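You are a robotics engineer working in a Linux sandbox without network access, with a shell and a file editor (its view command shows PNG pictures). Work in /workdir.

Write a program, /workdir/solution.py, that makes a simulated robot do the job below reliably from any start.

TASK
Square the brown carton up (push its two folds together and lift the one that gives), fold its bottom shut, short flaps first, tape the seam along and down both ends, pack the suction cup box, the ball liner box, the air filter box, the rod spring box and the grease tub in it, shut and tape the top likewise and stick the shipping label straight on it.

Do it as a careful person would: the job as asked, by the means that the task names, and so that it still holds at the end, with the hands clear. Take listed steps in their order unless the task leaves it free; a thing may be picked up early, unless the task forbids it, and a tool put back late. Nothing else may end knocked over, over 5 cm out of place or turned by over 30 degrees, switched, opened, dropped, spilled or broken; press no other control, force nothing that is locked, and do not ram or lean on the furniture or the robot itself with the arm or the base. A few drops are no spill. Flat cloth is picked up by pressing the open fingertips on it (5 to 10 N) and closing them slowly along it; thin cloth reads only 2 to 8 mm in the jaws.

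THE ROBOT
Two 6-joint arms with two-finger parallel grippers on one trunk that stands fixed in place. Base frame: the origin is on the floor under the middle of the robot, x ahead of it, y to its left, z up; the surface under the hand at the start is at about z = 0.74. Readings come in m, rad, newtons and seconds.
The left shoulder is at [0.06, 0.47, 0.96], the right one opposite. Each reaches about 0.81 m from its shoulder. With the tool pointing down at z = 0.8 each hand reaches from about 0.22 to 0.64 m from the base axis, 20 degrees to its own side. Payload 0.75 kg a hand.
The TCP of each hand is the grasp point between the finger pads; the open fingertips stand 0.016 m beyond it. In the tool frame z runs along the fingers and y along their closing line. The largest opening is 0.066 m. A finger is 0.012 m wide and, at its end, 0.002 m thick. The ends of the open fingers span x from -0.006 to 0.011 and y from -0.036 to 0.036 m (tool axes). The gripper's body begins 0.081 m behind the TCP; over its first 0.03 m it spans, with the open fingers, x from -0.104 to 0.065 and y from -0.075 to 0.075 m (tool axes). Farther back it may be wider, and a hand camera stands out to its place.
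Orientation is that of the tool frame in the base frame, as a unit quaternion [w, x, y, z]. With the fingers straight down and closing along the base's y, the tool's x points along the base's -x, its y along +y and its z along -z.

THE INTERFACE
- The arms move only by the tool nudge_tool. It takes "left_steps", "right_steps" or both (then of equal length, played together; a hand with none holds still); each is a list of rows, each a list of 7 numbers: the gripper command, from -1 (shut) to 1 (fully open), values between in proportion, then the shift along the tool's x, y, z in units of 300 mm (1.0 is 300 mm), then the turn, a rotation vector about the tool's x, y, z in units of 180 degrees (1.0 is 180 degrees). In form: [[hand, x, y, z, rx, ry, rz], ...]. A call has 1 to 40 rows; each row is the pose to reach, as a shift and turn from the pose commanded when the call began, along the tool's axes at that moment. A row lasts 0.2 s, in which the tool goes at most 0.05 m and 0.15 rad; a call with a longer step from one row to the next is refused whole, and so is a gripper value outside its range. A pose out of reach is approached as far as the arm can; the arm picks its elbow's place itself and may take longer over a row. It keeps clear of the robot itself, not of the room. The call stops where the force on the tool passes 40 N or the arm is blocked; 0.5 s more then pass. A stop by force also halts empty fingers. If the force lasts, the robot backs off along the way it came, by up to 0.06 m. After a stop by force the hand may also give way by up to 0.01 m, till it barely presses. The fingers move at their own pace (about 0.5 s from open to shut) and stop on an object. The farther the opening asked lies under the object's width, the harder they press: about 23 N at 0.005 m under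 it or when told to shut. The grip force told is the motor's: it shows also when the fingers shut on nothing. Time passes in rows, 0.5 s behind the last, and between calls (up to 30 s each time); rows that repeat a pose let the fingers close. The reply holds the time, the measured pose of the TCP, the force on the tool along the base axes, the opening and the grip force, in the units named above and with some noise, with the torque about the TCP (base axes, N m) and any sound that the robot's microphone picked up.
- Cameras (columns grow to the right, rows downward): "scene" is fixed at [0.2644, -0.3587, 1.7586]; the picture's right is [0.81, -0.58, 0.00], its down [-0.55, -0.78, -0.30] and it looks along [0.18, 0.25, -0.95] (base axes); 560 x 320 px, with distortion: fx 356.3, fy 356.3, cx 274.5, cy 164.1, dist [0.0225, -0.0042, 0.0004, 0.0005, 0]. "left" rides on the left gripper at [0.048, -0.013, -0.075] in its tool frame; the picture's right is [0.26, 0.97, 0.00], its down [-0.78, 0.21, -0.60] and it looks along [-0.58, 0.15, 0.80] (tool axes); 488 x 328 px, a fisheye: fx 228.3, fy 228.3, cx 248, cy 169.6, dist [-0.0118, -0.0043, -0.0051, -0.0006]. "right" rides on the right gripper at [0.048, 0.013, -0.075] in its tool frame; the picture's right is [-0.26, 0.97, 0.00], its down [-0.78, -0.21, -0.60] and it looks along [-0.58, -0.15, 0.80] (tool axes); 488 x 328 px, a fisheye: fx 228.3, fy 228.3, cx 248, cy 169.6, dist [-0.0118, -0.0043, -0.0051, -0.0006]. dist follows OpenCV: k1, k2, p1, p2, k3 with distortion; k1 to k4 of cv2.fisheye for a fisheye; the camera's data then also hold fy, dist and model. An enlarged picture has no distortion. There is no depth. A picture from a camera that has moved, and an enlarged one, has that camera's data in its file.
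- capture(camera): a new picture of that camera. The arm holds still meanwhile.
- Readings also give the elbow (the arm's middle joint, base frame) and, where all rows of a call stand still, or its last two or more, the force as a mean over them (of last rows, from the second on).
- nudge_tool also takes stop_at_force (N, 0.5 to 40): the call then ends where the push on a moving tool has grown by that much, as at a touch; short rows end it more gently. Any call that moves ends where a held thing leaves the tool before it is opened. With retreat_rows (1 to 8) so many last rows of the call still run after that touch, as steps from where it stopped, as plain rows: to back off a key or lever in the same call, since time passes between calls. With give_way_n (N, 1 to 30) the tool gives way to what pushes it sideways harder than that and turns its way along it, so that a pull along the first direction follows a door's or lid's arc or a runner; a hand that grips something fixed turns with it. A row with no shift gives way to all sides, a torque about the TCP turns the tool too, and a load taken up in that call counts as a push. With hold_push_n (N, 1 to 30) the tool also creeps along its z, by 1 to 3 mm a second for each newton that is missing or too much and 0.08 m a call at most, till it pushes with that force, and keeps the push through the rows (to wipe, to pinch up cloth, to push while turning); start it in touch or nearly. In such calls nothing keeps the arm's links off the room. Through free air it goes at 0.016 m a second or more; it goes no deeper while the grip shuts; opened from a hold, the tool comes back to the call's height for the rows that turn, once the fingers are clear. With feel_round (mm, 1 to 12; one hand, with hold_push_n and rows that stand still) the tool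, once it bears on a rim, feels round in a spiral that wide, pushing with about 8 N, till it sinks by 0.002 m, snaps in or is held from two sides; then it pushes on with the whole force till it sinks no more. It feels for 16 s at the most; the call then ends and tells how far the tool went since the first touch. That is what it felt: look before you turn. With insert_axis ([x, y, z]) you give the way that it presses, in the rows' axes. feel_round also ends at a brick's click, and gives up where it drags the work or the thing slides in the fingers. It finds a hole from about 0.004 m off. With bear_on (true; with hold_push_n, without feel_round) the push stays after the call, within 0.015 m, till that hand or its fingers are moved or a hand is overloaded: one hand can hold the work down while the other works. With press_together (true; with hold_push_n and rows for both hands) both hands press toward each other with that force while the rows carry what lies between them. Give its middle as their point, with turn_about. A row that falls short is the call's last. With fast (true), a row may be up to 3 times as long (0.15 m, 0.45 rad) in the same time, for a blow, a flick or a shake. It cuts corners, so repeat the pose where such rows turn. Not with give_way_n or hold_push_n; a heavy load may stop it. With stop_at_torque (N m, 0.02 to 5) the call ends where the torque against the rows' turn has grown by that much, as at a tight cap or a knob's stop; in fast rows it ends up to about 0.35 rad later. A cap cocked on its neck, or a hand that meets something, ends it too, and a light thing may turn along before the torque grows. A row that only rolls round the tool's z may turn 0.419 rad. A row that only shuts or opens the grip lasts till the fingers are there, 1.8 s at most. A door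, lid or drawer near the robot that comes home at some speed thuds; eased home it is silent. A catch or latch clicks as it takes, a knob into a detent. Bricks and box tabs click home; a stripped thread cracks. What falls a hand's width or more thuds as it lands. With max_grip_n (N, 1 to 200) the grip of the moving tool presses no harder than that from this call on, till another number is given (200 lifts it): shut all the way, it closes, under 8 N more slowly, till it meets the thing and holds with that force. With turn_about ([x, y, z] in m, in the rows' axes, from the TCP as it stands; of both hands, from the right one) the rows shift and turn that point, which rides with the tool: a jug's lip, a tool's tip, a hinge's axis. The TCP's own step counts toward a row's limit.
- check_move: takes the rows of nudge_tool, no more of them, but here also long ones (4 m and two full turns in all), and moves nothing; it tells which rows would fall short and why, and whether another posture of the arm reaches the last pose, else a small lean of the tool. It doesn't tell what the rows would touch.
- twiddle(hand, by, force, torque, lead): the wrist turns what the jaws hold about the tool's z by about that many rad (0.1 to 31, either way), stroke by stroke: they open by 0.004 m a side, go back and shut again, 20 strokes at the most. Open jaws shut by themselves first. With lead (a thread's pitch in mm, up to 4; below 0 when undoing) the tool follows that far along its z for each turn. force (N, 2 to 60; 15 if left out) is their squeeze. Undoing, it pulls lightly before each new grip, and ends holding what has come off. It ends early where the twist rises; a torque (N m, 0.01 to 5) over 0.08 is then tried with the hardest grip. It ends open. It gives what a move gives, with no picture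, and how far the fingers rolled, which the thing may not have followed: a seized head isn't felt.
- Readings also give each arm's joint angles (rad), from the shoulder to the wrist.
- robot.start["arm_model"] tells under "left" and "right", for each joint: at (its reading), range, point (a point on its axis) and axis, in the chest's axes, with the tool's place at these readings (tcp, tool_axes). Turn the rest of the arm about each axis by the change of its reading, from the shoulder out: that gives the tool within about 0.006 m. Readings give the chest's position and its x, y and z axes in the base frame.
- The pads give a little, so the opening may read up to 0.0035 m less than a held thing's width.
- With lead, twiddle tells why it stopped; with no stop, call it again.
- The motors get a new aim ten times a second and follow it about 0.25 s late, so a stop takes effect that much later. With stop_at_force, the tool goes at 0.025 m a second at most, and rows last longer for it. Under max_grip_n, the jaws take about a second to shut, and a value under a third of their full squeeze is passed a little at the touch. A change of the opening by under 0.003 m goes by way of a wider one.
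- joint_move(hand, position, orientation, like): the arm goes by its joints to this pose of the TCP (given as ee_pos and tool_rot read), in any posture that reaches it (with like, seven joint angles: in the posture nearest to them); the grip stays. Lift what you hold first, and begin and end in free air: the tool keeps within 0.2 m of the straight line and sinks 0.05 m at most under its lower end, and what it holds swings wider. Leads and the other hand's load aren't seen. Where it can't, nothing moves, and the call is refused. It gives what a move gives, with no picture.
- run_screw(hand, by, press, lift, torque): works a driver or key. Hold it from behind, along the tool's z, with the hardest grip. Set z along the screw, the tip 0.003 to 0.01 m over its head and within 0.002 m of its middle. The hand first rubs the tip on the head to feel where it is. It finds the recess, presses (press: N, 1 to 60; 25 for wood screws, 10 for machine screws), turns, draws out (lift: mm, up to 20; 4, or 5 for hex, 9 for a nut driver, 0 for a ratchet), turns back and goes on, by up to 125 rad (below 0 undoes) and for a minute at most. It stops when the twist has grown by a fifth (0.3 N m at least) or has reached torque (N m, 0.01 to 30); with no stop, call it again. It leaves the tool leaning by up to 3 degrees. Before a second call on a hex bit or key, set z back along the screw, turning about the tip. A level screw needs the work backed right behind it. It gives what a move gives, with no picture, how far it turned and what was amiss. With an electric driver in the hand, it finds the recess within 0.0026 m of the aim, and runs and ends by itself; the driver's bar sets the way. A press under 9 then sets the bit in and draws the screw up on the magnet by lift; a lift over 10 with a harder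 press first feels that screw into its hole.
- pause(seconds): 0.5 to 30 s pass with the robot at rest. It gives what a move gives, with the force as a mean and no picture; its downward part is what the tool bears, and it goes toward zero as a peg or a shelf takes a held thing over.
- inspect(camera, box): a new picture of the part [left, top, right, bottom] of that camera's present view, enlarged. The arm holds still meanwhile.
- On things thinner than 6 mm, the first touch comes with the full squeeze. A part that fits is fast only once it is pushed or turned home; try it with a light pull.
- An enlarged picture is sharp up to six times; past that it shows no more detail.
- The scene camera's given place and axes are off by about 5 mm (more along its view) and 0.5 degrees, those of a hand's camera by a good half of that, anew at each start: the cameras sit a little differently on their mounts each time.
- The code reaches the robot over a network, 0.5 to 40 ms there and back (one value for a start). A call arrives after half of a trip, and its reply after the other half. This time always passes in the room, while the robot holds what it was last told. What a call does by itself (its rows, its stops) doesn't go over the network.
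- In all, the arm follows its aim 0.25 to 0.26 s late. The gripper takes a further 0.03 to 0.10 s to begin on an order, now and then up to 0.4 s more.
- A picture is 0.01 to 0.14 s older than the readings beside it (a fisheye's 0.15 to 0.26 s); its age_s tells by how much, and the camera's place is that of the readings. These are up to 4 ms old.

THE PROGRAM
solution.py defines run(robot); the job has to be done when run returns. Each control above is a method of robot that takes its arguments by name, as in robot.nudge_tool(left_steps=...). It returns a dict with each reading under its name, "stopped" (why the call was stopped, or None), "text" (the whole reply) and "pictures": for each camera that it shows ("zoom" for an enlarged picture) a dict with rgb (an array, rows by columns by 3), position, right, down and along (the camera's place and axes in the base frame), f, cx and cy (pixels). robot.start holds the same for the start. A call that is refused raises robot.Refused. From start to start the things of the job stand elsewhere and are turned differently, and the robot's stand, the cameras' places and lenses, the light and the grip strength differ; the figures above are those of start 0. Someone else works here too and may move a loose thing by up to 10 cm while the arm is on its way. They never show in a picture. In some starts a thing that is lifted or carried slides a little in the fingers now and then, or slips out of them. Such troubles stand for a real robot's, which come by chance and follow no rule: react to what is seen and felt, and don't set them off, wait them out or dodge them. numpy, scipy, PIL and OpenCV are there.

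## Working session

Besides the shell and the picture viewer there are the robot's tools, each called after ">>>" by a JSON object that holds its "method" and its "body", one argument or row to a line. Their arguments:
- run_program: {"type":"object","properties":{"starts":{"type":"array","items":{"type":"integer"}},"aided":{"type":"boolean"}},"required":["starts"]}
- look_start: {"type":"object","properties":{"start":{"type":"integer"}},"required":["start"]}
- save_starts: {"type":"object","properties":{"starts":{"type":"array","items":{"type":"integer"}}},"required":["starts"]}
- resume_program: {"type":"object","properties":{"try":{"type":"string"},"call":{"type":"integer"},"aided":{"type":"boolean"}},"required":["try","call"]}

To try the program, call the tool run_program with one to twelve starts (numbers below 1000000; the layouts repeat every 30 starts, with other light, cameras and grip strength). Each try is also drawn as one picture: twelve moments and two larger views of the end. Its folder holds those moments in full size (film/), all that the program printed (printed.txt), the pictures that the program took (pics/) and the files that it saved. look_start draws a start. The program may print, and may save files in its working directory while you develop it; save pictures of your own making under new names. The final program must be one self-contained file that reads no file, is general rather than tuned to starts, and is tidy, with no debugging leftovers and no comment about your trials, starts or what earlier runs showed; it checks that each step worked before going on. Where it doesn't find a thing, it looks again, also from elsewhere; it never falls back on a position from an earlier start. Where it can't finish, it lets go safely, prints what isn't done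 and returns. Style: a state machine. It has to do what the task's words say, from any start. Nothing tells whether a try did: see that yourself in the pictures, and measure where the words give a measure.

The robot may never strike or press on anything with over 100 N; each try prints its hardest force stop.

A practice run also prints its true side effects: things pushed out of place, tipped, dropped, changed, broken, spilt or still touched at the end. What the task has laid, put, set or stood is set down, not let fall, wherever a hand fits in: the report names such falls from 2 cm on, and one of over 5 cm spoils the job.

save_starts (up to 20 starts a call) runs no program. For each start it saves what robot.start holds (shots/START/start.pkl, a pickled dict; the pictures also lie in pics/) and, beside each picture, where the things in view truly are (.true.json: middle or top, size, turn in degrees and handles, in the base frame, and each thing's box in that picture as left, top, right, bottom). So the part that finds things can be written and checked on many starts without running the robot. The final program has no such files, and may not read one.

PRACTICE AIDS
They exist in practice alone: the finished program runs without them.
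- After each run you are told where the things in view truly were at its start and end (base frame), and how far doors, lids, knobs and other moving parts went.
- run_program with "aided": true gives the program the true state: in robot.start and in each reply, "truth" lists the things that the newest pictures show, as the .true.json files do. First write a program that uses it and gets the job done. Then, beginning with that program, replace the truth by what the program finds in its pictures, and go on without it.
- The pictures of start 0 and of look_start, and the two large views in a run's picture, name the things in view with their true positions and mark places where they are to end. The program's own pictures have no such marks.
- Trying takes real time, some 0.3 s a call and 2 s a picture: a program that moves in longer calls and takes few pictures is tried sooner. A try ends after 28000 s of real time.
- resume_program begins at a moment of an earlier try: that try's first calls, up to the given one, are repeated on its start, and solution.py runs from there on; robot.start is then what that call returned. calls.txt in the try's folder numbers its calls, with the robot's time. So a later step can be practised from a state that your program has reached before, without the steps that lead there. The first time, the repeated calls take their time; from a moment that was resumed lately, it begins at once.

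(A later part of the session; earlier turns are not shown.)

```bash
cd /workdir; cat f/c_things.py f/e_moves.py
```

```text
# ---------------------------------------------------------------- the things of the job

HALF_LENGTH, HALF_WIDTH, CARD, FLAP = 0.1165, 0.0812, 0.004, 0.08
SIDES = ('near', 'far', 'left', 'right')
FLAT_HALF = V(0.1955, 0.132, 0.005)
LABEL_HALF, LABEL_Z = V(0.057, 0.038, 0.0), 0.815
FEEDER = block((-0.034, 0.088), (-0.06, 0.06), (TABLE - LABEL_Z, 0))    # in the label's frame
BOARD_SLOPE = 40

# size and slot are in mm; a slot is x, y and turn in the carton, and the tool's two leans there
Good = namedtuple('Good', 'name tint size slot')
GOODS = [Good('suction cup box', 'teal', (55, 55, 40), (-72, 3, 0, 22, 0)),
         Good('ball liner box', 'green', (60, 40, 30), (60, -27, 180, 18, 10)),
         Good('air filter box', 'blue', (62, 42, 40), (-3, 29, 0, -6, 10)),
         Good('rod spring box', 'red', (62, 40, 28), (71, 26, 180, 20, -10)),
         Good('grease tub', 'yellow', (51, 51, 38), (-8, -28, 0, -20, -10))]
TUB = GOODS[-1]


def drum(centre, radius, low, high, taper=1.0):
    """Points round both ends of an upright cylinder or cone."""
    ring = radius * np.array([heading(angle) for angle in range(0, 360, 12)])
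    return np.vstack([V(*centre, low) + taper * ring, V(*centre, high) + ring])


def good_box(good, x, y, yaw, floor=TABLE):
    return Box(V(x, y, floor + good.size[2] / 2000), rotz(yaw), V(*good.size) / 2000)


def good_shape(good, box):
    if good == TUB:
        return drum(box.centre[:2], box.half[0], box.centre[2] - box.half[2], box.centre[2] + box.half[2], 0.86)
    return corners(box)


# The tape gun's frame: from the middle of the roller, x from the handle to the head, z along the roller.
ROLL, ROLLER_RADIUS, GUN_Z = V(-0.1075, 0.061, 0), 0.0123, 0.7725
HANDLE = block((-0.2955, -0.1665), (0.0232, 0.0448), (-0.02, 0.0145))
GUN_BOXES = [HANDLE, block((-0.034, 0.013), (-0.013, 0.028), (-0.03, 0.025)), block((-0.19, -0.02), (0.0, 0.07), (-0.0325, -0.025)),
             *(Box(ROLL, rotz(angle), V(0.053, 0.022, 0.028)) for angle in range(0, 180, 45))]
GUN_LOOKS = [('red', drum(ROLL[:2], 0.0365, 0.0255, 0.026)), ('dark', drum((0, 0), ROLLER_RADIUS, 0.012, 0.024)),
             ('red', corners(Box(HANDLE.centre, HANDLE.axes, HANDLE.half - V(0.001, 0.001, 0.004)))),
             ('tape', drum(ROLL[:2], 0.055, -0.024, 0.0245))]


class Carton(namedtuple('Carton', 'x y yaw skew near far left right crease')):
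    """The standing carton. yaw points to its near end; the upper flaps' angles count inward from upright.

    crease is the height of the long flaps' creases: it stands on its lower flaps or on its taped bottom.
    """
    ON_FLAPS, ON_BOTTOM = 0.922, 0.846

    @property
    def centre(self):
        return V(self.x, self.y, 0)

    @property
    def along(self):
        return heading(self.yaw)

    @property
    def across(self):
        return heading(self.yaw - 90)

    def at(self, along=0.0, across=0.0, up=0.0):
        """A point toward the near end, toward the left side and above the long creases."""
        return self.centre + self.along * along + self.across * across + UP * (self.crease + up)

    def hinge(self, side):
        """The middle of a side's upper crease, the side's outward direction and its half length."""
        ends = heading(self.yaw - 90 + self.skew)
        sign = 1 if side in ('near', 'left') else -1
        if side in ('near', 'far'):
            return self.at(sign * HALF_LENGTH, up=-CARD), sign * cross(UP, ends), HALF_WIDTH
        return self.at() + sign * HALF_WIDTH * ends, sign * self.across, HALF_LENGTH

    def on_flap(self, side, angle, reach, gap=0.0):
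        """A point off a flap's middle plane, on its outer side, when the flap stands at this angle."""
        hinge, out, _ = self.hinge(side)
        return hinge + (UP * cosd(angle) - out * sind(angle)) * reach + (out * cosd(angle) + UP * sind(angle)) * gap

    def flap(self, side):
        angle, (hinge, out, half) = getattr(self, side), self.hinge(side)
        return Box(self.on_flap(side, angle, FLAP / 2), frame(self.on_flap(side, angle, 1) - hinge, cross(UP, out)),
                   V(half - 0.003, CARD / 2, FLAP / 2))

    def wall(self, side):
        hinge, out, half = self.hinge(side)
        height = hinge[2] - TABLE
        return Box(hinge - UP * height / 2, frame(UP, cross(UP, out)), V(half + 0.001, CARD / 2, height / 2))

    def boxes(self):
        return [self.flap(side) for side in SIDES] + [self.wall(side) for side in SIDES]

    def bulk(self):
        """The same with the inside filled."""
        height = self.crease - TABLE
        return self.boxes() + [Box(self.at(up=-height / 2), rotz(self.yaw), V(HALF_LENGTH, HALF_WIDTH, height / 2))]


class Tube(namedtuple('Tube', 'x y yaw angle')):
    """The carton lying on a long side. (x, y) is its left fold, yaw points to the right one, angle is how far it is open."""

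    @property
    def fold(self):
        return V(self.x, self.y, TABLE)

    @property
    def along(self):
        return heading(self.yaw)

    @property
    def middle(self):
        return self.fold + self.along * (CARD / 2 + HALF_LENGTH + HALF_WIDTH * cosd(self.angle)) + UP * (
            CARD / 2 + HALF_WIDTH * sind(self.angle))

    def boxes(self):
        rise, depth = self.along * cosd(self.angle) + UP * sind(self.angle), cross(UP, self.along)
        return [Box(self.middle + sign * away, frame(run, depth), V(reach, CARD / 2, half))
                for away, run, reach, half in ((rise * HALF_WIDTH, self.along, 0.132, HALF_LENGTH),
                                               (self.along * HALF_LENGTH, rise, 0.128, HALF_WIDTH)) for sign in (1, -1)]


# ---------------------------------------------------------------- the hands' work, as lists of strokes

Stroke = namedtuple('Stroke', 'speed ways hold')
POINT = V(0, 0, TIP[2])
OUTSIDE = HALF_LENGTH + CARD / 2
TUBE_SLIDE, TUBE_REST = 0.128, 82       # how far squaring slides the carton, and the angle that it springs back to
SHORT_REST, SPREAD_REST = 68, -63       # where flaps come to rest after being bent right in or right out


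def stroke(speed, hold=0, **ways):
    return Stroke(speed, {hand: [way] if isinstance(way, tuple) else way for hand, way in ways.items()}, hold)


def together(speed, pairs, hold=0):
    return stroke(speed, hold, left=[pair[0] for pair in pairs], right=[pair[1] for pair in pairs])


def keys_of(strokes, hand):
    return [key for part in strokes for key in part.ways.get(hand, [])]


def mix(start, end, share):
    """A carton or tube part of the way from one place to another."""
    return end._replace(x=start.x + share * (end.x - start.x), y=start.y + share * (end.y - start.y),
                        yaw=start.yaw + share * wrap(end.yaw - start.yaw))


def dragging(flat, goal, shoulders):
    """Both hands press on the flat carton and slide it."""
    def both(share, up):
        tube, keys = mix(flat, goal, share), []
        for along, shoulder in zip((0.03, 0.3), shoulders):
            toward = (shoulder - flat.fold - flat.along * along) * FLAT
            R = leaning(toward, np.interp(norm(toward), (0.5, 0.72), (5, 45)), toward)
            keys.append(tip_at(tube.fold + tube.along * along + UP * (0.009 + up), R, 0))
        return keys

    return [together(0.1, [both(0, 0.08), both(0, 0.015)]), together(0.03, [both(0, -0.006)], 1),
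            together(0.06, [both(share, -0.006) for share in np.linspace(0.25, 1, 4)], 2),
            together(0.015, [both(1, 0.005)]), together(0.1, [both(1, 0.08)])]


def fold_key(flat, hand, along, up, lean, tip=TIP):
    toward = flat.along * (1 if hand == 'right' else -1)
    return tip_at(flat.fold + flat.along * along + UP * up, leaning(toward, lean, toward), OPEN, tip)


def beside_folds(flat, up):
    return [fold_key(flat, 'left', -0.012, up, 24), fold_key(flat, 'right', 0.405, up, 10)]


def pushing_folds(flat, floors=(0, 0)):
    """The left hand stops one fold while the right one pushes the other in and up."""
    left, right = floors
    return [stroke(0.03, 1, left=fold_key(flat, 'left', -0.012, left + 0.005, 24), right=fold_key(flat, 'right', 0.405, right + 0.002, 10)),
            stroke(0.02, left=fold_key(flat, 'left', 0.012, left + 0.005, 24)),
            stroke(0.02, 2, right=[fold_key(flat, 'right', along, right + up, 10)
                                   for along, up in ((0.39, 0.002), (0.375, 0.018), (0.34, 0.022))]),
            stroke(0.03, 1, right=fold_key(flat, 'right', 0.34, right + 0.07, 10))]


def raising_walls(flat):
    """The right hand takes the rising fold up and well past square, so that it springs back square."""
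    def slide(angle):
        return 0.012 + 0.1 * (cosd(25) - cosd(min(angle, 105)))

    def behind(angle):
        up = np.interp(angle, (20, 60), (0.008, 0.025))
        return fold_key(flat, 'left', slide(angle) + (up - 0.007) * cosd(angle) / sind(angle), up,
                        np.interp(angle, (25, 70, 105), (24, 33, 58)))

    def corner(angle, overlap, press):
        return fold_key(flat, 'right', slide(angle) - overlap + 0.23 + 0.16 * cosd(angle), 0.004 + 0.16 * sind(angle) - press,
                        np.interp(angle, (30, 60, 100), (10, 0, -32)), V(-0.005, 0, 0))

    p, R, _ = behind(105)
    return [together(0.04, [(behind(angle), corner(angle, np.interp(angle, (40, 60, 100), (0.03, 0.018, 0.012)),
                                                   np.interp(angle, (80, 105), (0, 0.006)))) for angle in (*range(40, 101, 10), 105)], 1),
            stroke(0.06, left=[(p - flat.along * back + UP * up, R) for back, up in ((0.03, 0.015), (0.07, 0.04), (0.14, 0.08))],
                   right=[corner(angle, 0.008, 0.007) for angle in (112, 118, 122)]),
            stroke(0.03, 2, right=[corner(angle, 0.004, 0.007) for angle in (130, 138)]),
            stroke(0.04, right=[corner(angle, 0, -0.002) for angle in range(130, 79, -10)]),
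            stroke(0.08, right=corner(80, -0.02, -0.052))]


def opened(flat):
    return Tube(*(flat.fold + flat.along * TUBE_SLIDE)[:2].tolist(), flat.yaw, TUBE_REST)


def standing(tube, goal):
    """Both hands squeeze the tube by its ends and tip it up, so that its bottom flaps point upward."""
    def both(share, z, tilt, gap):
        along = heading(tube.yaw + share * wrap(goal.yaw + 180 - tube.yaw))
        centre = (tube.middle + share * (goal.centre - tube.middle)) * FLAT + UP * z
        keys = []
        for inward, turn, cone, opening in ((along, tilt, 30, OPEN), (-along, 0.3 * tilt, 42, 0)):
            side = rot(-along, turn) @ UP
            R = frame(inward * cosd(cone) - side * sind(cone), -side)
            keys.append(tip_at(centre - inward * (OUTSIDE + gap), R, opening, POINT))
        return keys

    low, high = tube.middle[2], TABLE + FLAT_HALF[1]
    carry = [both(share, np.interp(share, (0.15, 0.45, 0.8, 1), (low + 0.04, 0.91, 0.91, high + 0.015)),
                  -45 + 90 * (share - 0.15) / 0.85, -0.01) for share in np.linspace(0.15, 1, 7)]
    return [together(0.1, [both(0, low + 0.08, -45, 0.035), both(0, low, -45, 0.025)]), together(0.03, [both(0, low, -45, -0.01)], 1),
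            together(0.08, carry), together(0.03, [both(1, high, 45, -0.01)], 1), together(0.04, [both(1, high, 45, 0.025)]),
            together(0.1, [both(1, high + 0.08, 30, 0.04)])]


def folding_short(carton):
    """Both short flaps are pushed in at once, as far as they go."""
    def both(angle, gap=0.0, up=0.0):
        keys = []
        for side, leans, aside in (('near', (35, 30, 28), 0.12), ('far', (22, 15, 12), 0.22)):
            out = carton.hinge(side)[1]
            z = -(UP + out * math.tan(math.radians(np.interp(angle, (0, 90, 135), leans))) - carton.across * aside)
            reach = np.interp(angle, (0, 90, 140), (0.06, 0.055, 0.06))
            point = carton.on_flap(side, angle, reach, 0.004 + gap) + carton.across * 0.015 + UP * up
            keys.append(tip_at(point, frame(z, -carton.across), 0))
        return keys

    start = min(carton.near, carton.far)
    return [together(0.1, [both(start, 0.02, 0.05), both(start, 0.02)]),
            together(0.05, [both(angle) for angle in np.linspace(start, 145, 11)], 2),
            together(0.05, [both(angle) for angle in (110, 85, 60)]), together(0.1, [both(45, 0.02, 0.05)])]


def pulling(carton, goal):
    """The right hand pinches the right long flap and slides the carton by it."""
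    def pinch(share, reach, opening):
        place = mix(carton, goal, share)
        return tip_at(place.on_flap('right', carton.right, reach), leaning(place.across, carton.right, place.along), opening)

    return [stroke(0.08, right=[pinch(0, 0.12, 0.05), pinch(0, 0.046, 0.05)]), stroke(0.1, 4, right=pinch(0, 0.046, 0)),
            stroke(0.07, 2, right=[pinch(share, 0.048, 0) for share in np.linspace(0, 1, 7)]),
            stroke(0.1, 2, right=pinch(1, 0.048, 0.04)), stroke(0.1, right=pinch(1, 0.125, 0.04))]


def flap_pinch(carton, side, angle, opening, back=0.0, press=0.0):
    """The left hand at the near end of a long flap."""
    hinge, out, _ = carton.hinge(side)
    turn = rot(cross(out, UP), angle)
    return tip_at(hinge - UP * press + turn @ (carton.along * (0.095 + back) + UP * (0.05 + 0.3 * back)),
                  turn @ leaning(carton.along, 66, carton.along), opening)


def flap_press(carton, across, up, opening):
    """The right hand's fingertips on the long flaps."""
    return tip_at(carton.at(-0.03, across, CARD / 2 + up), leaning(carton.along, 0, carton.along), opening)


def folding_left(carton):
    """The right hand holds the short flaps down while the left one folds the left flap over them; the right one takes it over."""
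    def fold(angles):
        return [flap_pinch(carton, 'left', angle, 0, press=0.004) for angle in angles]

    t, start = carton.along, carton.left
    R = rot(t, -20) @ leaning(-t, 28, -carton.across)
    wedge = tip_at(carton.at(0.055, 0.008, -0.012), R, OPEN, TIP + LEFT * math.copysign(0.034, R[:, 1] @ t))
    out = [(wedge[0] + unit(UP * 0.88 - t * 0.47) * away, R) for away in (0.035, 0.12)]
    return [stroke(0.08, left=[raised(flap_pinch(carton, 'left', start, 0.04, 0.07), 0.02), flap_pinch(carton, 'left', start, 0.04, 0.05)],
                   right=[raised(wedge, 0.14), raised(wedge, 0.05)]),
            stroke(0.04, 1, left=flap_pinch(carton, 'left', start, 0.04), right=wedge),
            stroke(0.1, 4, left=flap_pinch(carton, 'left', start, 0)),
            stroke(0.04, 1, left=fold(np.linspace(start, 52, 7))),
            stroke(0.04, left=fold([55]), right=out[0]), stroke(0.12, right=out[1]),
            stroke(0.1, 1, left=fold([60, 70, 78]), right=flap_press(carton, 0.028, 0.09, 0)),
            stroke(0.12, right=flap_press(carton, 0.028, 0.025, 0)), stroke(0.03, 1, right=flap_press(carton, 0.028, 0.003, 0)),
            stroke(0.1, 2, left=flap_pinch(carton, 'left', 78, 0.012)), stroke(0.05, left=flap_pinch(carton, 'left', 78, 0.012, 0.05)),
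            stroke(0.03, 1, right=flap_press(carton, 0.028, -0.012, 0))]


def folding_right(carton):
    """The left hand folds the right flap, and the right hand opens to hold both."""
    start = carton.right
    return [stroke(0.12, left=[flap_pinch(carton, 'left', 40, 0.04, 0.06), flap_pinch(carton, 'right', start, 0.04, 0.06)]),
            stroke(0.05, 1, left=flap_pinch(carton, 'right', start, 0.04)), stroke(0.1, 4, left=flap_pinch(carton, 'right', start, 0)),
            stroke(0.04, 1, left=[flap_pinch(carton, 'right', angle, 0, press=0.004) for angle in np.linspace(start, 76, 9)]),
            stroke(0.05, right=[flap_press(carton, 0.028, 0.012, 0), flap_press(carton, 0.042, 0.05, 0)]),
            stroke(0.1, 2, right=flap_press(carton, 0.042, 0.05, OPEN)),
            stroke(0.04, 1, right=[flap_press(carton, across, up, OPEN)
                                   for across, up in ((0.02, 0.048), (0.016, 0.03), (0.004, 0.015), (0, 0.003))]),
            stroke(0.1, 2, left=flap_pinch(carton, 'right', 78, 0.012)), stroke(0.05, left=flap_pinch(carton, 'right', 78, 0.012, 0.05)),
            stroke(0.03, 1, right=flap_press(carton, 0, -0.018, OPEN)),
            stroke(0.12, left=raised(flap_pinch(carton, 'right', 60, 0.012, 0.09), 0.05))]


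def straddling(carton):
    """The left hand presses both long flaps down at the near end."""
    key = tip_at(carton.at(0.07, 0, CARD / 2), leaning(carton.along, 35, carton.along), OPEN)
    return [stroke(0.1, 1, left=[(key[0] + carton.along * 0.04 + UP * 0.07, *key[1:]), raised(key, 0.018)]),
            stroke(0.03, 1, left=raised(key, -0.022))]


def steadying(carton):
    """The left hand presses on the left flap, out of the gun's way."""
    toward = carton.across * cosd(40) + carton.along * sind(40)
    key = tip_at(carton.at(0, 0.05, CARD / 2), leaning(toward, 55, toward), 0)
    return [stroke(0.1, left=[raised(key, 0.08), raised(key, 0.02)]), stroke(0.03, 1, left=raised(key, -0.025))]


class Seat(namedtuple('Seat', 'droop along across')):
    """How the gun sits in the right hand: it swings about the pads till its handle bears on the hand."""

    def tool(self, p, R):
        """The tool's pose for a pose of the gun."""
        return p + R @ V(self.along, 0.035, self.across), R @ frame(V(sind(self.droop), 0, -cosd(self.droop)), AHEAD)

    def gun(self, p, R):
        offset, turn = self.tool(np.zeros(3), np.eye(3))
        return p - R @ turn.T @ offset, R @ turn.T


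PICKED, DROOPED = Seat(10, -0.1875, -0.0035), Seat(45, -0.195, -0.003)


def fit_seat(picture, tool):
    """The gun's seat in a hand that has this pose, or None."""
    def score(x):
        return gun_match([picture], *Seat(*x).gun(*tool)) - (((x - V(*DROOPED)) / V(60, 0.04, 0.02)) ** 2).sum()

    start = max((V(droop, DROOPED.along + slide, DROOPED.across) for droop in range(20, 71, 2) for slide in (-0.008, 0, 0.008)), key=score)
    best = climb(score, start, V(0.5, 0.001, 0.001))
    return Seat(*best.tolist()) if score(best) > 0.5 else None


def gun_arc(gun, angle, turn):
    """The hand on the handle, when the gun is tipped up on its head by an angle."""
    p, R = PICKED.tool(*gun)
    head = (gun[0] + gun[1] @ V(0.0105, 0.034, 0)) * FLAT + UP * (TABLE + 0.003)
    return head + rot(gun[1][:, 1], angle) @ (p - head), rotz(turn) @ R


def gun_upright(point, travel, lean):
    """The pose of the gun with its roller on a point and its handle leaning the way that it travels."""
    u, v = -travel * sind(lean) - UP * cosd(lean), -travel * cosd(lean) + UP * sind(lean)
    return point, np.column_stack([u, v, cross(u, v)])


def taping(carton, seat):
    """The roller's way: up the far end and onto the top; along the rest of the top; down the near end and off."""
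    def roller(speed, *places):
        return stroke(speed, 1, right=[seat.tool(*gun_upright(carton.at(along, 0, CARD / 2 + up), carton.along, lean))
                                       for along, up, lean in places])

    wall, top = OUTSIDE + ROLLER_RADIUS, ROLLER_RADIUS - 0.008
    steep = 82 if carton.crease == Carton.ON_FLAPS else 72
    return ([roller(0.1, (-0.17, 0.06, 10), (-0.17, 0.02, 18), (-0.16, -0.058, 12)), roller(0.04, (0.035 - wall, -0.058, 12)),
             roller(0.012, (0.035 - wall, -0.04, 18), (0.035 - wall, -0.004, 18), (0.02 - wall, 0.002, 16),
                    (0.004 - OUTSIDE, top, 13), (0.02 - OUTSIDE, top, 12)),
             roller(0.02, (-0.04, top, 12))],
            [roller(0.025, (0.04, top, 28), (OUTSIDE - 0.005, top, 46))],
            [roller(0.04, (OUTSIDE + 0.01, top, 50), (OUTSIDE + 0.04, 0.004, 66), (OUTSIDE + 0.038, -0.003, steep)),
             roller(0.03, (wall - 0.02, -0.003, steep)), roller(0.012, (wall - 0.02, -0.055, steep)),
             roller(0.05, (wall + 0.008, -0.055, steep), (OUTSIDE + 0.035, 0, 70), (OUTSIDE + 0.04, 0.06, 55)),
             roller(0.1, (0, 0.12, 25))])


def turning_over(carton, goal):
    """Both hands squeeze the carton by its ends; the right one turns it half round about the left fingertips."""
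    def both(place, z, turn, gap, cone):
        t = place.along
        side, cone = rot(t, -turn) @ UP, cone * cosd(turn)
        behind = heading(np.interp(place.yaw, (118, 140), (148, 158)))
        return [tip_at(place.centre + t * (OUTSIDE + gap) + UP * z, leaning(behind, 60, -UP), 0),
                tip_at(place.centre - t * (OUTSIDE + gap) + UP * z, frame(t * cosd(cone) - side * sind(cone), side), OPEN)]

    low, high, top = 0.809, 0.855, 0.925
    middle = mix(carton, goal, 0.5)._replace(yaw=118)
    return [together(0.1, [both(carton, high + 0.075, 0, 0.016, 80), both(carton, high, 0, 0.018, 65)]),
            together(0.03, [both(carton, high, 0, -0.012, 65)], 1),
            together(0.06, [both(carton, high + 0.02, 0, -0.012, 65), both(middle._replace(yaw=125), top - 0.03, 0, -0.012, 50),
                            both(middle, top, 10, -0.012, 40)]),
            together(0.08, [both(middle, top, turn, -0.012, 38) for turn in range(20, 181, 10)]),
            together(0.06, [both(mix(middle, goal, 0.5), top - 0.03, 180, -0.012, 40), both(goal, low + 0.03, 180, -0.012, 42)]),
            together(0.03, [both(goal, low - 0.002, 180, -0.012, 42)], 1), together(0.04, [both(goal, low, 180, 0.02, 42)]),
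            together(0.12, [both(goal, low + 0.12, 180, 0.03, 50)])]


def spreading(carton):
    """Both long flaps are bent right out, to let the hand into the carton."""
    def both(angle, reach=0.055, gap=0.0):
        t, m, lean = carton.along, carton.across, np.interp(-angle, (0, 90), (25, 20))
        return [tip_at(carton.on_flap(side, angle, reach, -0.005 - gap) + t * 0.06, R, 0)
                for side, R in (('left', leaning(m + 1.2 * t, lean + 15, t)), ('right', leaning(-m, lean, -m)))]

    start = min(carton.left, carton.right, 0)
    return [together(0.08, [both(start, 0.125, 0.01), both(start, 0.1, 0.022), both(start, gap=0.022)]),
            together(0.045, [both(angle) for angle in np.linspace(start, -135, 10)], 2),
            together(0.05, [both(angle) for angle in (-110, -85, -60, -40)]),
            together(0.1, [[raised(key, 0.08) for key in both(-40)]])]


def gathering(carton):
    """Both long flaps are pushed back past upright."""
    def both(angle, reach=None):
        t, m = carton.along, carton.across
        reach = reach or np.interp(angle, (-80, -50, 0), (0.08, 0.065, 0.055))
        return [tip_at(carton.on_flap('left', angle, reach, 0.004) + t * 0.085,
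                       leaning(0.35 * m + t, np.interp(angle, (-50, 30), (66, 55)), t), 0),
                tip_at(carton.on_flap('right', angle, reach, 0.004) + t * 0.065,
                       leaning(-m, np.interp(angle, (-60, 0), (28, 22)), -m), OPEN)]

    return [together(0.08, [[raised(key, 0.1) for key in both(-85, 0.105)], both(-85, 0.105)]),
            together(0.045, [both(angle) for angle in range(-80, 26, 15)], 2), together(0.05, [both(0), both(-30)]),
            together(0.1, [[raised(key, 0.08) for key in both(-45, 0.07)]])]


Grasp = namedtuple('Grasp', 'turn lean roll')


def good_key(box, grasp):
    """The hand round the upper part of a good, closing across its width."""
    R = box.axes @ rotz(grasp.turn) @ rot(AHEAD, grasp.roll) @ rot(LEFT, grasp.lean) @ np.diag([-1., 1., -1.])
    return box.centre + UP * (box.half[2] - 0.002 - 0.008 * (1 - cosd(grasp.lean))), R


def label_key(point, ahead, opening):
    """The left hand with its fingers one over the other, pointing a little below level."""
    return tip_at(point, frame(ahead * cosd(26) - UP * sind(26), cross(ahead, UP)), opening)


def peeling(label):
    """The left hand pinches the label's free end and draws it off the feeder."""
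    def key(along, up, opening):
        return label_key(label.centre + label.axes[:, 0] * (along - LABEL_HALF[0]) + UP * up, label.axes[:, 0], opening)

    return [stroke(0.12, left=[key(-0.06, 0.09, 0.03), key(-0.04, 0.005, 0.03)]), stroke(0.04, 1, left=key(0.012, 0, 0.03)),
            stroke(0.1, 4, left=key(0.012, 0, 0)), stroke(0.035, left=[key(-0.04, 0.01, 0), key(-0.11, 0.03, 0)]),
            stroke(0.08, left=key(-0.11, 0.15, 0))]


def labelling(carton):
    """The left hand lays the label on the left flap, and the right one dabs it down."""
    def hold(along, up, opening=0):
        return label_key(carton.at(along - 0.009, LABEL_HALF[1], up), -carton.along, opening)

    def dab(along):
        key = tip_at(carton.at(along, LABEL_HALF[1]), leaning(-carton.along, 12, carton.along), 0.04)
        return [stroke(0.08, right=[raised(key, 0.05), raised(key, 0.012)]), stroke(0.03, 2, right=raised(key, -0.009)),
                stroke(0.06, right=raised(key, 0.05))]

    return ([stroke(0.08, left=[hold(0.024, 0.12), hold(0.024, 0.075)]),
             stroke(0.03, 1, left=[hold(0.026, 0.058), hold(0.037, 0.035), hold(0.043, 0.013)])],
            [*dab(-0.042), *dab(-0.008)[:2], stroke(0.1, 2, left=hold(0.043, 0.015, 0.008)), stroke(0.03, left=hold(0.08, 0.026, 0.008)),
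             stroke(0.1, left=hold(0.14, 0.14, 0.008)), dab(-0.008)[2], *dab(0.025), *dab(0.046), *dab(-0.042)])
```

```bash
cd /workdir; cat f/f_bench.py
```

```text
# ---------------------------------------------------------------- the bench: what is where, and how to look and to get about

PARKS = {'left': [(0.33, 0.36, 1.05), (0.25, 0.62, 1.02)],
         'right': [(0.33, -0.46, 1.08), (0.2, -0.47, 1.08), (0.17, -0.3, 1.05), (0.06, -0.27, 1.05), (0.06, -0.16, 1.05)]}
WORK_AREA = block((0.27, 0.74), (-0.56, 0.26), (TABLE, TABLE + 0.06))


def outline_of(boxes):
    return np.vstack([skin(box, 0.06) for box in boxes])


class Bench:
    def __init__(self, robot):
        self.arms = Arms(robot)
        self.camera = np.eye(3), np.zeros(3)
        self.view = Picture(robot.start['pictures']['scene'], *self.camera)
        self.near, self.left, self.room = fit_room(self.shown(robot.start['pictures']['scene']))
        self.goods, self.gun, self.label, self.tube, self.carton = {}, None, None, None, None
        self.extra = [block((0.25, 0.75), (-0.66, 0.3), (TABLE, 0.82))]

    # ---- getting about

    def obstacles(self, but=None):
        boxes = self.room + self.extra + [box for good, box in self.goods.items() if good != but]
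        if self.gun and but != 'gun':
            boxes += placed(GUN_BOXES, *self.gun)
        if self.label:
            boxes += placed([FEEDER], *self.label[:2])
        if self.tube:
            boxes += self.tube.boxes()
        return boxes + (self.carton.bulk() if self.carton else [])

    def posture(self, hand, keys, bend=0):
        """The best posture from which the hand can follow the keys, with the wrist bent a given way if told, and its ease."""
        arm, found = self.arms[hand], []
        for q in arm.kin.postures(*keys[0][:2]):
            if q[4] * bend >= 0 and (way := arm.follow(keys, q)):
                ease = min(map(arm.kin.ease, way))
                found.append((ease + 0.1 * (q[4] > 0), q, ease))
        return max(found, key=lambda item: item[0])[1:] if found else (None, -1)

    def reaches(self, strokes):
        return all(self.posture(hand, keys)[1] > 0 for hand in HANDS if (keys := keys_of(strokes, hand)))

    def go(self, hand, posture):
        arm = self.arms[hand]
        for q in self.arms.route(hand, posture, self.obstacles()):
            gently = arm.load and min(q[4], arm.aim[4]) > 0.2
            (self.arms.glide if gently else self.arms.swing)(hand, q)

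    def approach(self, strokes, **bends):
        """Bring the named hands to where their strokes begin."""
        postures = {hand: self.posture(hand, keys_of(strokes, hand), bend)[0] for hand, bend in bends.items()}
        for hand, posture in postures.items():
            if posture is None:
                raise Trouble(f'the work is out of the {hand} hand\'s reach')
        for hand, posture in postures.items():
            other = OTHER[hand]
            if other in bends and Solids(self.arms[other].boxes()).gap(self.arms[hand].points(posture)) < 0.02:
                self.go(other, self.parks(other)[0])
            self.go(hand, posture)

    def play(self, strokes):
        for speed, ways, hold in strokes:
            self.arms.move(speed, 0.5, hold, **ways)

    def perform(self, strokes, **bends):
        self.approach(strokes, **bends)
        self.play(strokes)

    def parks(self, hand):
        """Postures that keep an arm out of the way, the handiest first."""
        arm, found = self.arms[hand], []
        for place in np.array(PARKS[hand]):
            back = (arm.kin.shoulder - place) * FLAT
            q = max(arm.kin.postures(place, leaning(back, 10, back)), key=lambda q: q[4])
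            if not found or Solids(self.room).gap(arm.points(q)) > 0.025:
                found.append(q)
        return found

    def touch(self, hand, key):
        """Lower the hand through a key till the table stops it; the height of its lowest point there."""
        arm = self.arms[hand]
        self.arms.move(**{hand: raised(key, 0.018)}, hold=1)
        free, weight = arm.lag[2], arm.force[2]
        for depth in np.arange(0.001, 0.03, 0.004):
            self.arms.move(0.03, hold=1, **{hand: raised(key, -depth)})
            if arm.lag[2] - free > 0.006 or arm.force[2] - weight > 11:
                return hand_points(*arm.pose, arm.width)[:, 2].min() + 0.0005
        raise Trouble('the table is not where it was thought to be')

    # ---- looking

    def shown(self, data, masked=True):
        return Picture(data, *self.camera, [box for hand in HANDS if masked for box in self.arms[hand].boxes(bare=True)])

    def enlarged(self, points, margin):
        """What the scene camera shows round these points."""
        uv, shape = self.view.project(points), V(1.75, 1)
        half = (np.ptp(uv, axis=0) / 2 + margin * self.view.focal / norm(points.mean(0) - self.view.eye)) / shape
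        half = min(max(half.max(), 27), (self.view.size / shape).min() / 2) * shape
        middle = np.clip((uv.min(0) + uv.max(0)) / 2, half, self.view.size - half)
        box = np.r_[middle - half, middle + half].round().astype(int).tolist()
        return self.arms.robot.inspect(camera='scene', box=box)['pictures']['zoom']

    def hidden(self, hand, points, posture=None):
        return Solids(self.arms[hand].boxes(posture)).hide(points, self.view.eye, 0.01).mean()

    def look(self, points, margin=0.02, free=HANDS, allowed=0.03):
        """A picture of these points, with the free hands out of the way."""
        for hand in free:
            if (now := self.hidden(hand, points)) > allowed:
                share, n = min((max(self.hidden(hand, points, q), allowed), n) for n, q in enumerate(self.parks(hand)))
                if share < now:
                    self.go(hand, self.parks(hand)[n])
        return self.shown(self.enlarged(points, margin))

    def seek(self, name, fit, boxes, free=HANDS, allowed=0.03):
        """Find a thing where it was last, else with a wider and freer view, else anywhere on the table."""
        points = outline_of(boxes)
        for attempt in range(2 if boxes[0] is WORK_AREA else 0, 3):
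            if attempt == 2:
                points = outline_of([WORK_AREA])
            if (found := fit(self.look(points, (0.035, 0.12, 0.04)[attempt], free, 0 if attempt else allowed), attempt)) is not None:
                return found
        raise Trouble(f'the {name} is not to be seen')

    def find_good(self, good, free=HANDS):
        self.goods[good] = self.seek(good.name, lambda picture, _: fit_good(picture, good), [self.goods.get(good, WORK_AREA)], free)

    def find_goods(self):
        picture = self.look(outline_of(list(self.goods.values()) or [block((0.28, 0.62), (self.left - 0.36, self.left), (TABLE, 0.78))]))
        for good in GOODS:
            if box := fit_good(picture, good):
                self.goods[good] = box
            else:
                self.find_good(good)

    def find_gun(self, free=HANDS):
        boxes = placed(GUN_BOXES, *self.gun) if self.gun else [WORK_AREA]
        self.gun = self.seek('tape gun', lambda picture, _: fit_gun(picture), boxes, free)

    def find_label(self):
        self.label = self.seek('label', lambda picture, _: fit_label(picture), [self.label or WORK_AREA])

    def find_flat(self):
        def fit(picture, attempt):
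            if self.tube and not attempt:
                return fit_flat(picture, self.tube.middle, 0.03, self.tube.yaw + np.arange(-8, 9, 2))
            return fit_flat(picture, V(0.43, self.left - 0.45, 0), 0.16, range(-135, -44, 2))

        self.tube = self.seek('flat carton', fit, self.tube.boxes() if self.tube else [WORK_AREA])

    def find_tube(self):
        self.tube = self.seek('opened carton', lambda picture, _: fit_tube(picture, self.tube), self.tube.boxes(), allowed=0.1)

    def find_carton(self, free=HANDS, **flaps):
        def fit(picture, attempt):
            return fit_carton(picture, self.carton, flaps, (0.035, 0.09, 0.12)[attempt], (14, 24, 36)[attempt])

        self.carton = self.seek('carton', fit, self.carton.boxes(), free, 0.1)

    def has_moved(self, hand, tint, shape):
        """Whether the camera on a hand that hovers over a thing shows it off its place."""
        data = self.arms.robot.capture(camera=hand)['pictures'][hand]
        (p0, R0), (p1, R1) = self.arms[hand].read_pose, self.arms[hand].pose
        picture = Picture(data, R1 @ R0.T, p1 + R1 @ R0.T @ (data['position'] - p0) - data['position'])
        uv = picture.project(shape)
        inside = np.vstack([uv.mean(0) + share * (uv - uv.mean(0)) for share in (0.3, 0.5, 0.7)])
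        seen = sample(picture.free * (1 - picture.tint('dark')), inside) > 0.5
        return seen.mean() > 0.3 and sample(picture.tint(tint), inside)[seen].mean() < 0.8

    # ---- learning the errors of the camera and of the joints

    def showing_postures(self, hand, count=8):
        """Varied postures in which the scene camera sees both fingertips, in a short order."""
        arm, solids, chance = self.arms[hand], Solids(self.obstacles()), np.random.default_rng(1)
        found, sideways = [], (-0.12, 0.16) if hand == 'left' else (-0.42, 0)
        for _ in range(600):
            point = V(chance.uniform(0.34, 0.56), chance.uniform(*sideways), 0.815 + 0.15 * (len(found) % 2) * chance.random())
            toward = heading(bearing(arm.kin.shoulder - point) + chance.uniform(-80, 80))
            p, R = tip_at(point, leaning(toward, chance.uniform(25, 65), toward) @ rotz(chance.choice([0, 180]) + chance.uniform(-60, 60)))
            q = min(arm.kin.postures(p, R), key=lambda q: abs(q[3]), default=None)
            tips = point + np.array([V(0, s * 0.034, -z) for s in (1, -1) for z in (0, 0.02)]) @ R.T
            if q is None or arm.kin.ease(q) < 0.1 or solids.gap(arm.points(q)) < 0.03:
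                continue
            uv = self.view.project(point)
            if (uv > 30).all() and (uv < self.view.size - 30).all() and \
                    not Solids(placed(PALM, p, R) + arm.boxes(q)[-2:]).hide(tips, self.view.eye, 0.012).any():
                found.append(q)
            if len(found) == count:
                break
        order = [arm.aim]
        while found:
            found.sort(key=lambda q: -np.abs(q - order[-1]).sum())
            order.append(found.pop())
        return order[1:]

    def touching_keys(self, hand):
        """Two free spots on the table, far apart, that the hand reaches."""
        kin, found = self.arms[hand].kin, []
        solids = Solids([box for box in self.obstacles() if box is not self.room[1]])
        for x, y in itertools.product(np.arange(self.near + 0.05, 0.68, 0.02), self.left - np.arange(0.03, 0.75, 0.02)):
            toward = (kin.shoulder - V(x, y, 0)) * FLAT
            if 0.3 < norm(toward) < 0.68 and (room := solids.gap(V(x, y, TABLE + 0.005)[None])) > 0.03:
                key = tip_at(V(x, y, TABLE), leaning(toward, np.interp(norm(toward), (0.5, 0.68), (5, 40)), toward), 0)
                found.append((min(room, 0.06), key))
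        found = [key for _, key in sorted(found, key=lambda item: -item[0])[:150]
                 if solids.gap(hand_points(*key)) > 0.022 and self.posture(hand, [raised(key, 0.1), raised(key, -0.02)], 1)[1] > 0.05]
        return found[:1] + sorted(found[1:], key=lambda key: -norm(key[0] - found[0][0]))[:1]

    def learn(self, shots, touches, reach):
        """Fit the errors to the fingertips in these pictures and to the touches; how well that fits."""
        sights = []
        for hand, angles, width, picture in shots:
            picture.place(*self.camera)
            pose = self.arms[hand].kin.pose(angles + self.arms[hand].offsets)
            sights.append((hand, angles, picture, find_fingers(picture, *pose, width, reach)))
        errors, misfit = solve_errors(self.arms, sights, touches)
        self.camera = rmat(errors[:3]), errors[3:6]
        self.view.place(*self.camera)
        for hand, offsets in zip(HANDS, errors[6:].reshape(2, 6)):
            arm = self.arms[hand]
            arm.aim, arm.offsets = arm.aim + offsets - arm.offsets, offsets
        return misfit

    # ---- handling the goods

    def grasps(self, hand, good, box, solids, options):
        """The options by which the hand can take a good from above, the best first, with their merits."""
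        arm, found = self.arms[hand], []
        for grasp in options:
            key = good_key(box, grasp)
            low, high = (max(arm.kin.postures(*raised(key, up)), key=lambda q: q[4], default=None) for up in (0, 0.07))
            if low is None or high is None or min(low[4], high[4]) < 0 or np.abs(low - high).max() > 0.9:
                continue
            if (ease := min(arm.kin.ease(low), arm.kin.ease(high))) > 0:
                gap = min(solids.gap(arm.points(q, opening_for(good))) for q in (low, (low + high) / 2, high))
                if gap > 0.003:
                    found.append((50 * min(gap, 0.012) + ease - abs(grasp.lean) / 100 - abs(grasp.roll) / 30, grasp))
        return sorted(found, reverse=True)

    def take(self, hand, good, grasp):
        arm, box = self.arms[hand], self.goods[good]
        key = (*good_key(box, grasp), opening_for(good))
        self.approach([stroke(0, **{hand: [raised(key, 0.07), key]})], **{hand: 1})
        self.arms.move(**{hand: raised(key, 0.04)}, hold=1)
        if self.has_moved(hand, good.tint, good_shape(good, box)):
            raise Trouble(f'the {good.name} has been moved')
        self.arms.settle(hand)
        self.arms.move(0.05, hold=1, **{hand: key})
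        if arm.lag[2] > 0.006:
            raise Trouble(f'a finger came down on the {good.name}')
        self.arms.grip(hand, 0)
        self.check_held(hand, good)
        p, R = arm.goal
        arm.load = [Box((box.centre - p) @ R, R.T @ box.axes, box.half)]
        del self.goods[good]
        self.arms.move(0.1, **{hand: raised(key[:2], 0.07)})
        self.check_held(hand, good)

    def check_held(self, hand, good):
        if abs(self.arms[hand].width + 0.002 - good.size[1] / 1000) > 0.006:
            self.arms[hand].load = []
            raise Trouble(f'the {good.name} is not in the {hand} hand')

    def put(self, hand, good, key, height, opening):
        """Carry a good to a height over a key, set it down there and leave it."""
        self.approach([stroke(0, **{hand: [raised(key, height), key]})], **{hand: 1})
        self.check_held(hand, good)
        self.arms.move(**{hand: raised(key, min(height, 0.09))}, hold=1)
        self.arms.settle(hand)
        self.play([stroke(0.08, **{hand: raised(key, 0.02)}), stroke(0.03, 1, **{hand: key})])
        self.check_held(hand, good)
        self.arms.grip(hand, opening, 3)
        self.arms[hand].load = []
        self.arms.move(0.1, **{hand: raised(key, height)})

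    def free_spots(self, good, solids):
        """Places on the table with room for a good, the roomiest first."""
        spots = [(min(solids.gap(V(x, y, TABLE + 0.02)[None]), 0.07), x, y)
                 for x in np.arange(self.near + 0.055, 0.68, 0.025) for y in self.left - np.arange(0.045, 0.72, 0.025)]
        return [(room, x, y) for room, x, y in sorted(spots, reverse=True) if room > good.size[0] / 2000 + 0.018]

    def plan_shift(self, good, hands, taken, merit):
        """A hand, a grasp and the best free place to move a good to, clear of the boxes that are taken; or None."""
        box, things = self.goods[good], self.obstacles(but=good)
        solids = Solids(things)
        spots = self.free_spots(good, Solids([thing for thing in things if thing is not self.room[1]] + taken))
        ways = sorted(((value, hand, grasp) for hand in hands
                       for value, grasp in self.grasps(hand, good, box, solids, any_grasp(good))), reverse=True)
        tried, found = set(), []
        for _, hand, grasp in ways:
            if (hand, grasp.lean) in tried or found or len(tried) > 8:
                continue
            tried.add((hand, grasp.lean))
            for room, x, y in spots:
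                reach = [norm((self.arms[name].kin.shoulder - V(x, y, 0)) * FLAT) for name in (hand, 'right')]
                if reach[0] > 0.6 + 0.19 * sind(abs(grasp.lean)) or len(found) > 12 or (hands == ['left'] and reach[1] > 0.67):
                    continue
                for yaw in range(0, 360, 30):
                    goal = good_box(good, x, y, yaw)
                    if (way := self.grasps(hand, good, goal, solids, [grasp])) and (value := merit(good, goal)) is not None:
                        found.append((min(value, way[0][0]) + 10 * room, (hand, grasp, goal)))
        return max(found, key=lambda item: item[0])[1] if found else None

    def shift(self, good, hand, grasp, goal):
        self.take(hand, good, grasp)
        self.put(hand, good, raised(good_key(goal, grasp), -0.001), 0.07, opening_for(good))
        self.goods[good] = goal


def opening_for(good):
    return min(OPEN, good.size[1] / 1000 + 0.02)


def turns_of(good):
    return range(0, 360, 30 if good == TUB else 90 if good.size[0] == good.size[1] else 180)


def packing_grasps(good):
    return [Grasp(turn, good.slot[3], 0) for turn in turns_of(good)]


def relay_grasps(good):
    return [grasp for grasp in any_grasp(good) if abs(grasp.lean) <= 42 and abs(grasp.roll) <= 12]


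def any_grasp(good):
    return [Grasp(turn, lean, roll) for turn in turns_of(good) for lean in (0, 15, -15, 30, -30, -42, -52)
            for roll in ((0,) if good == TUB else (0, 12, -12, 22, -22))]
```

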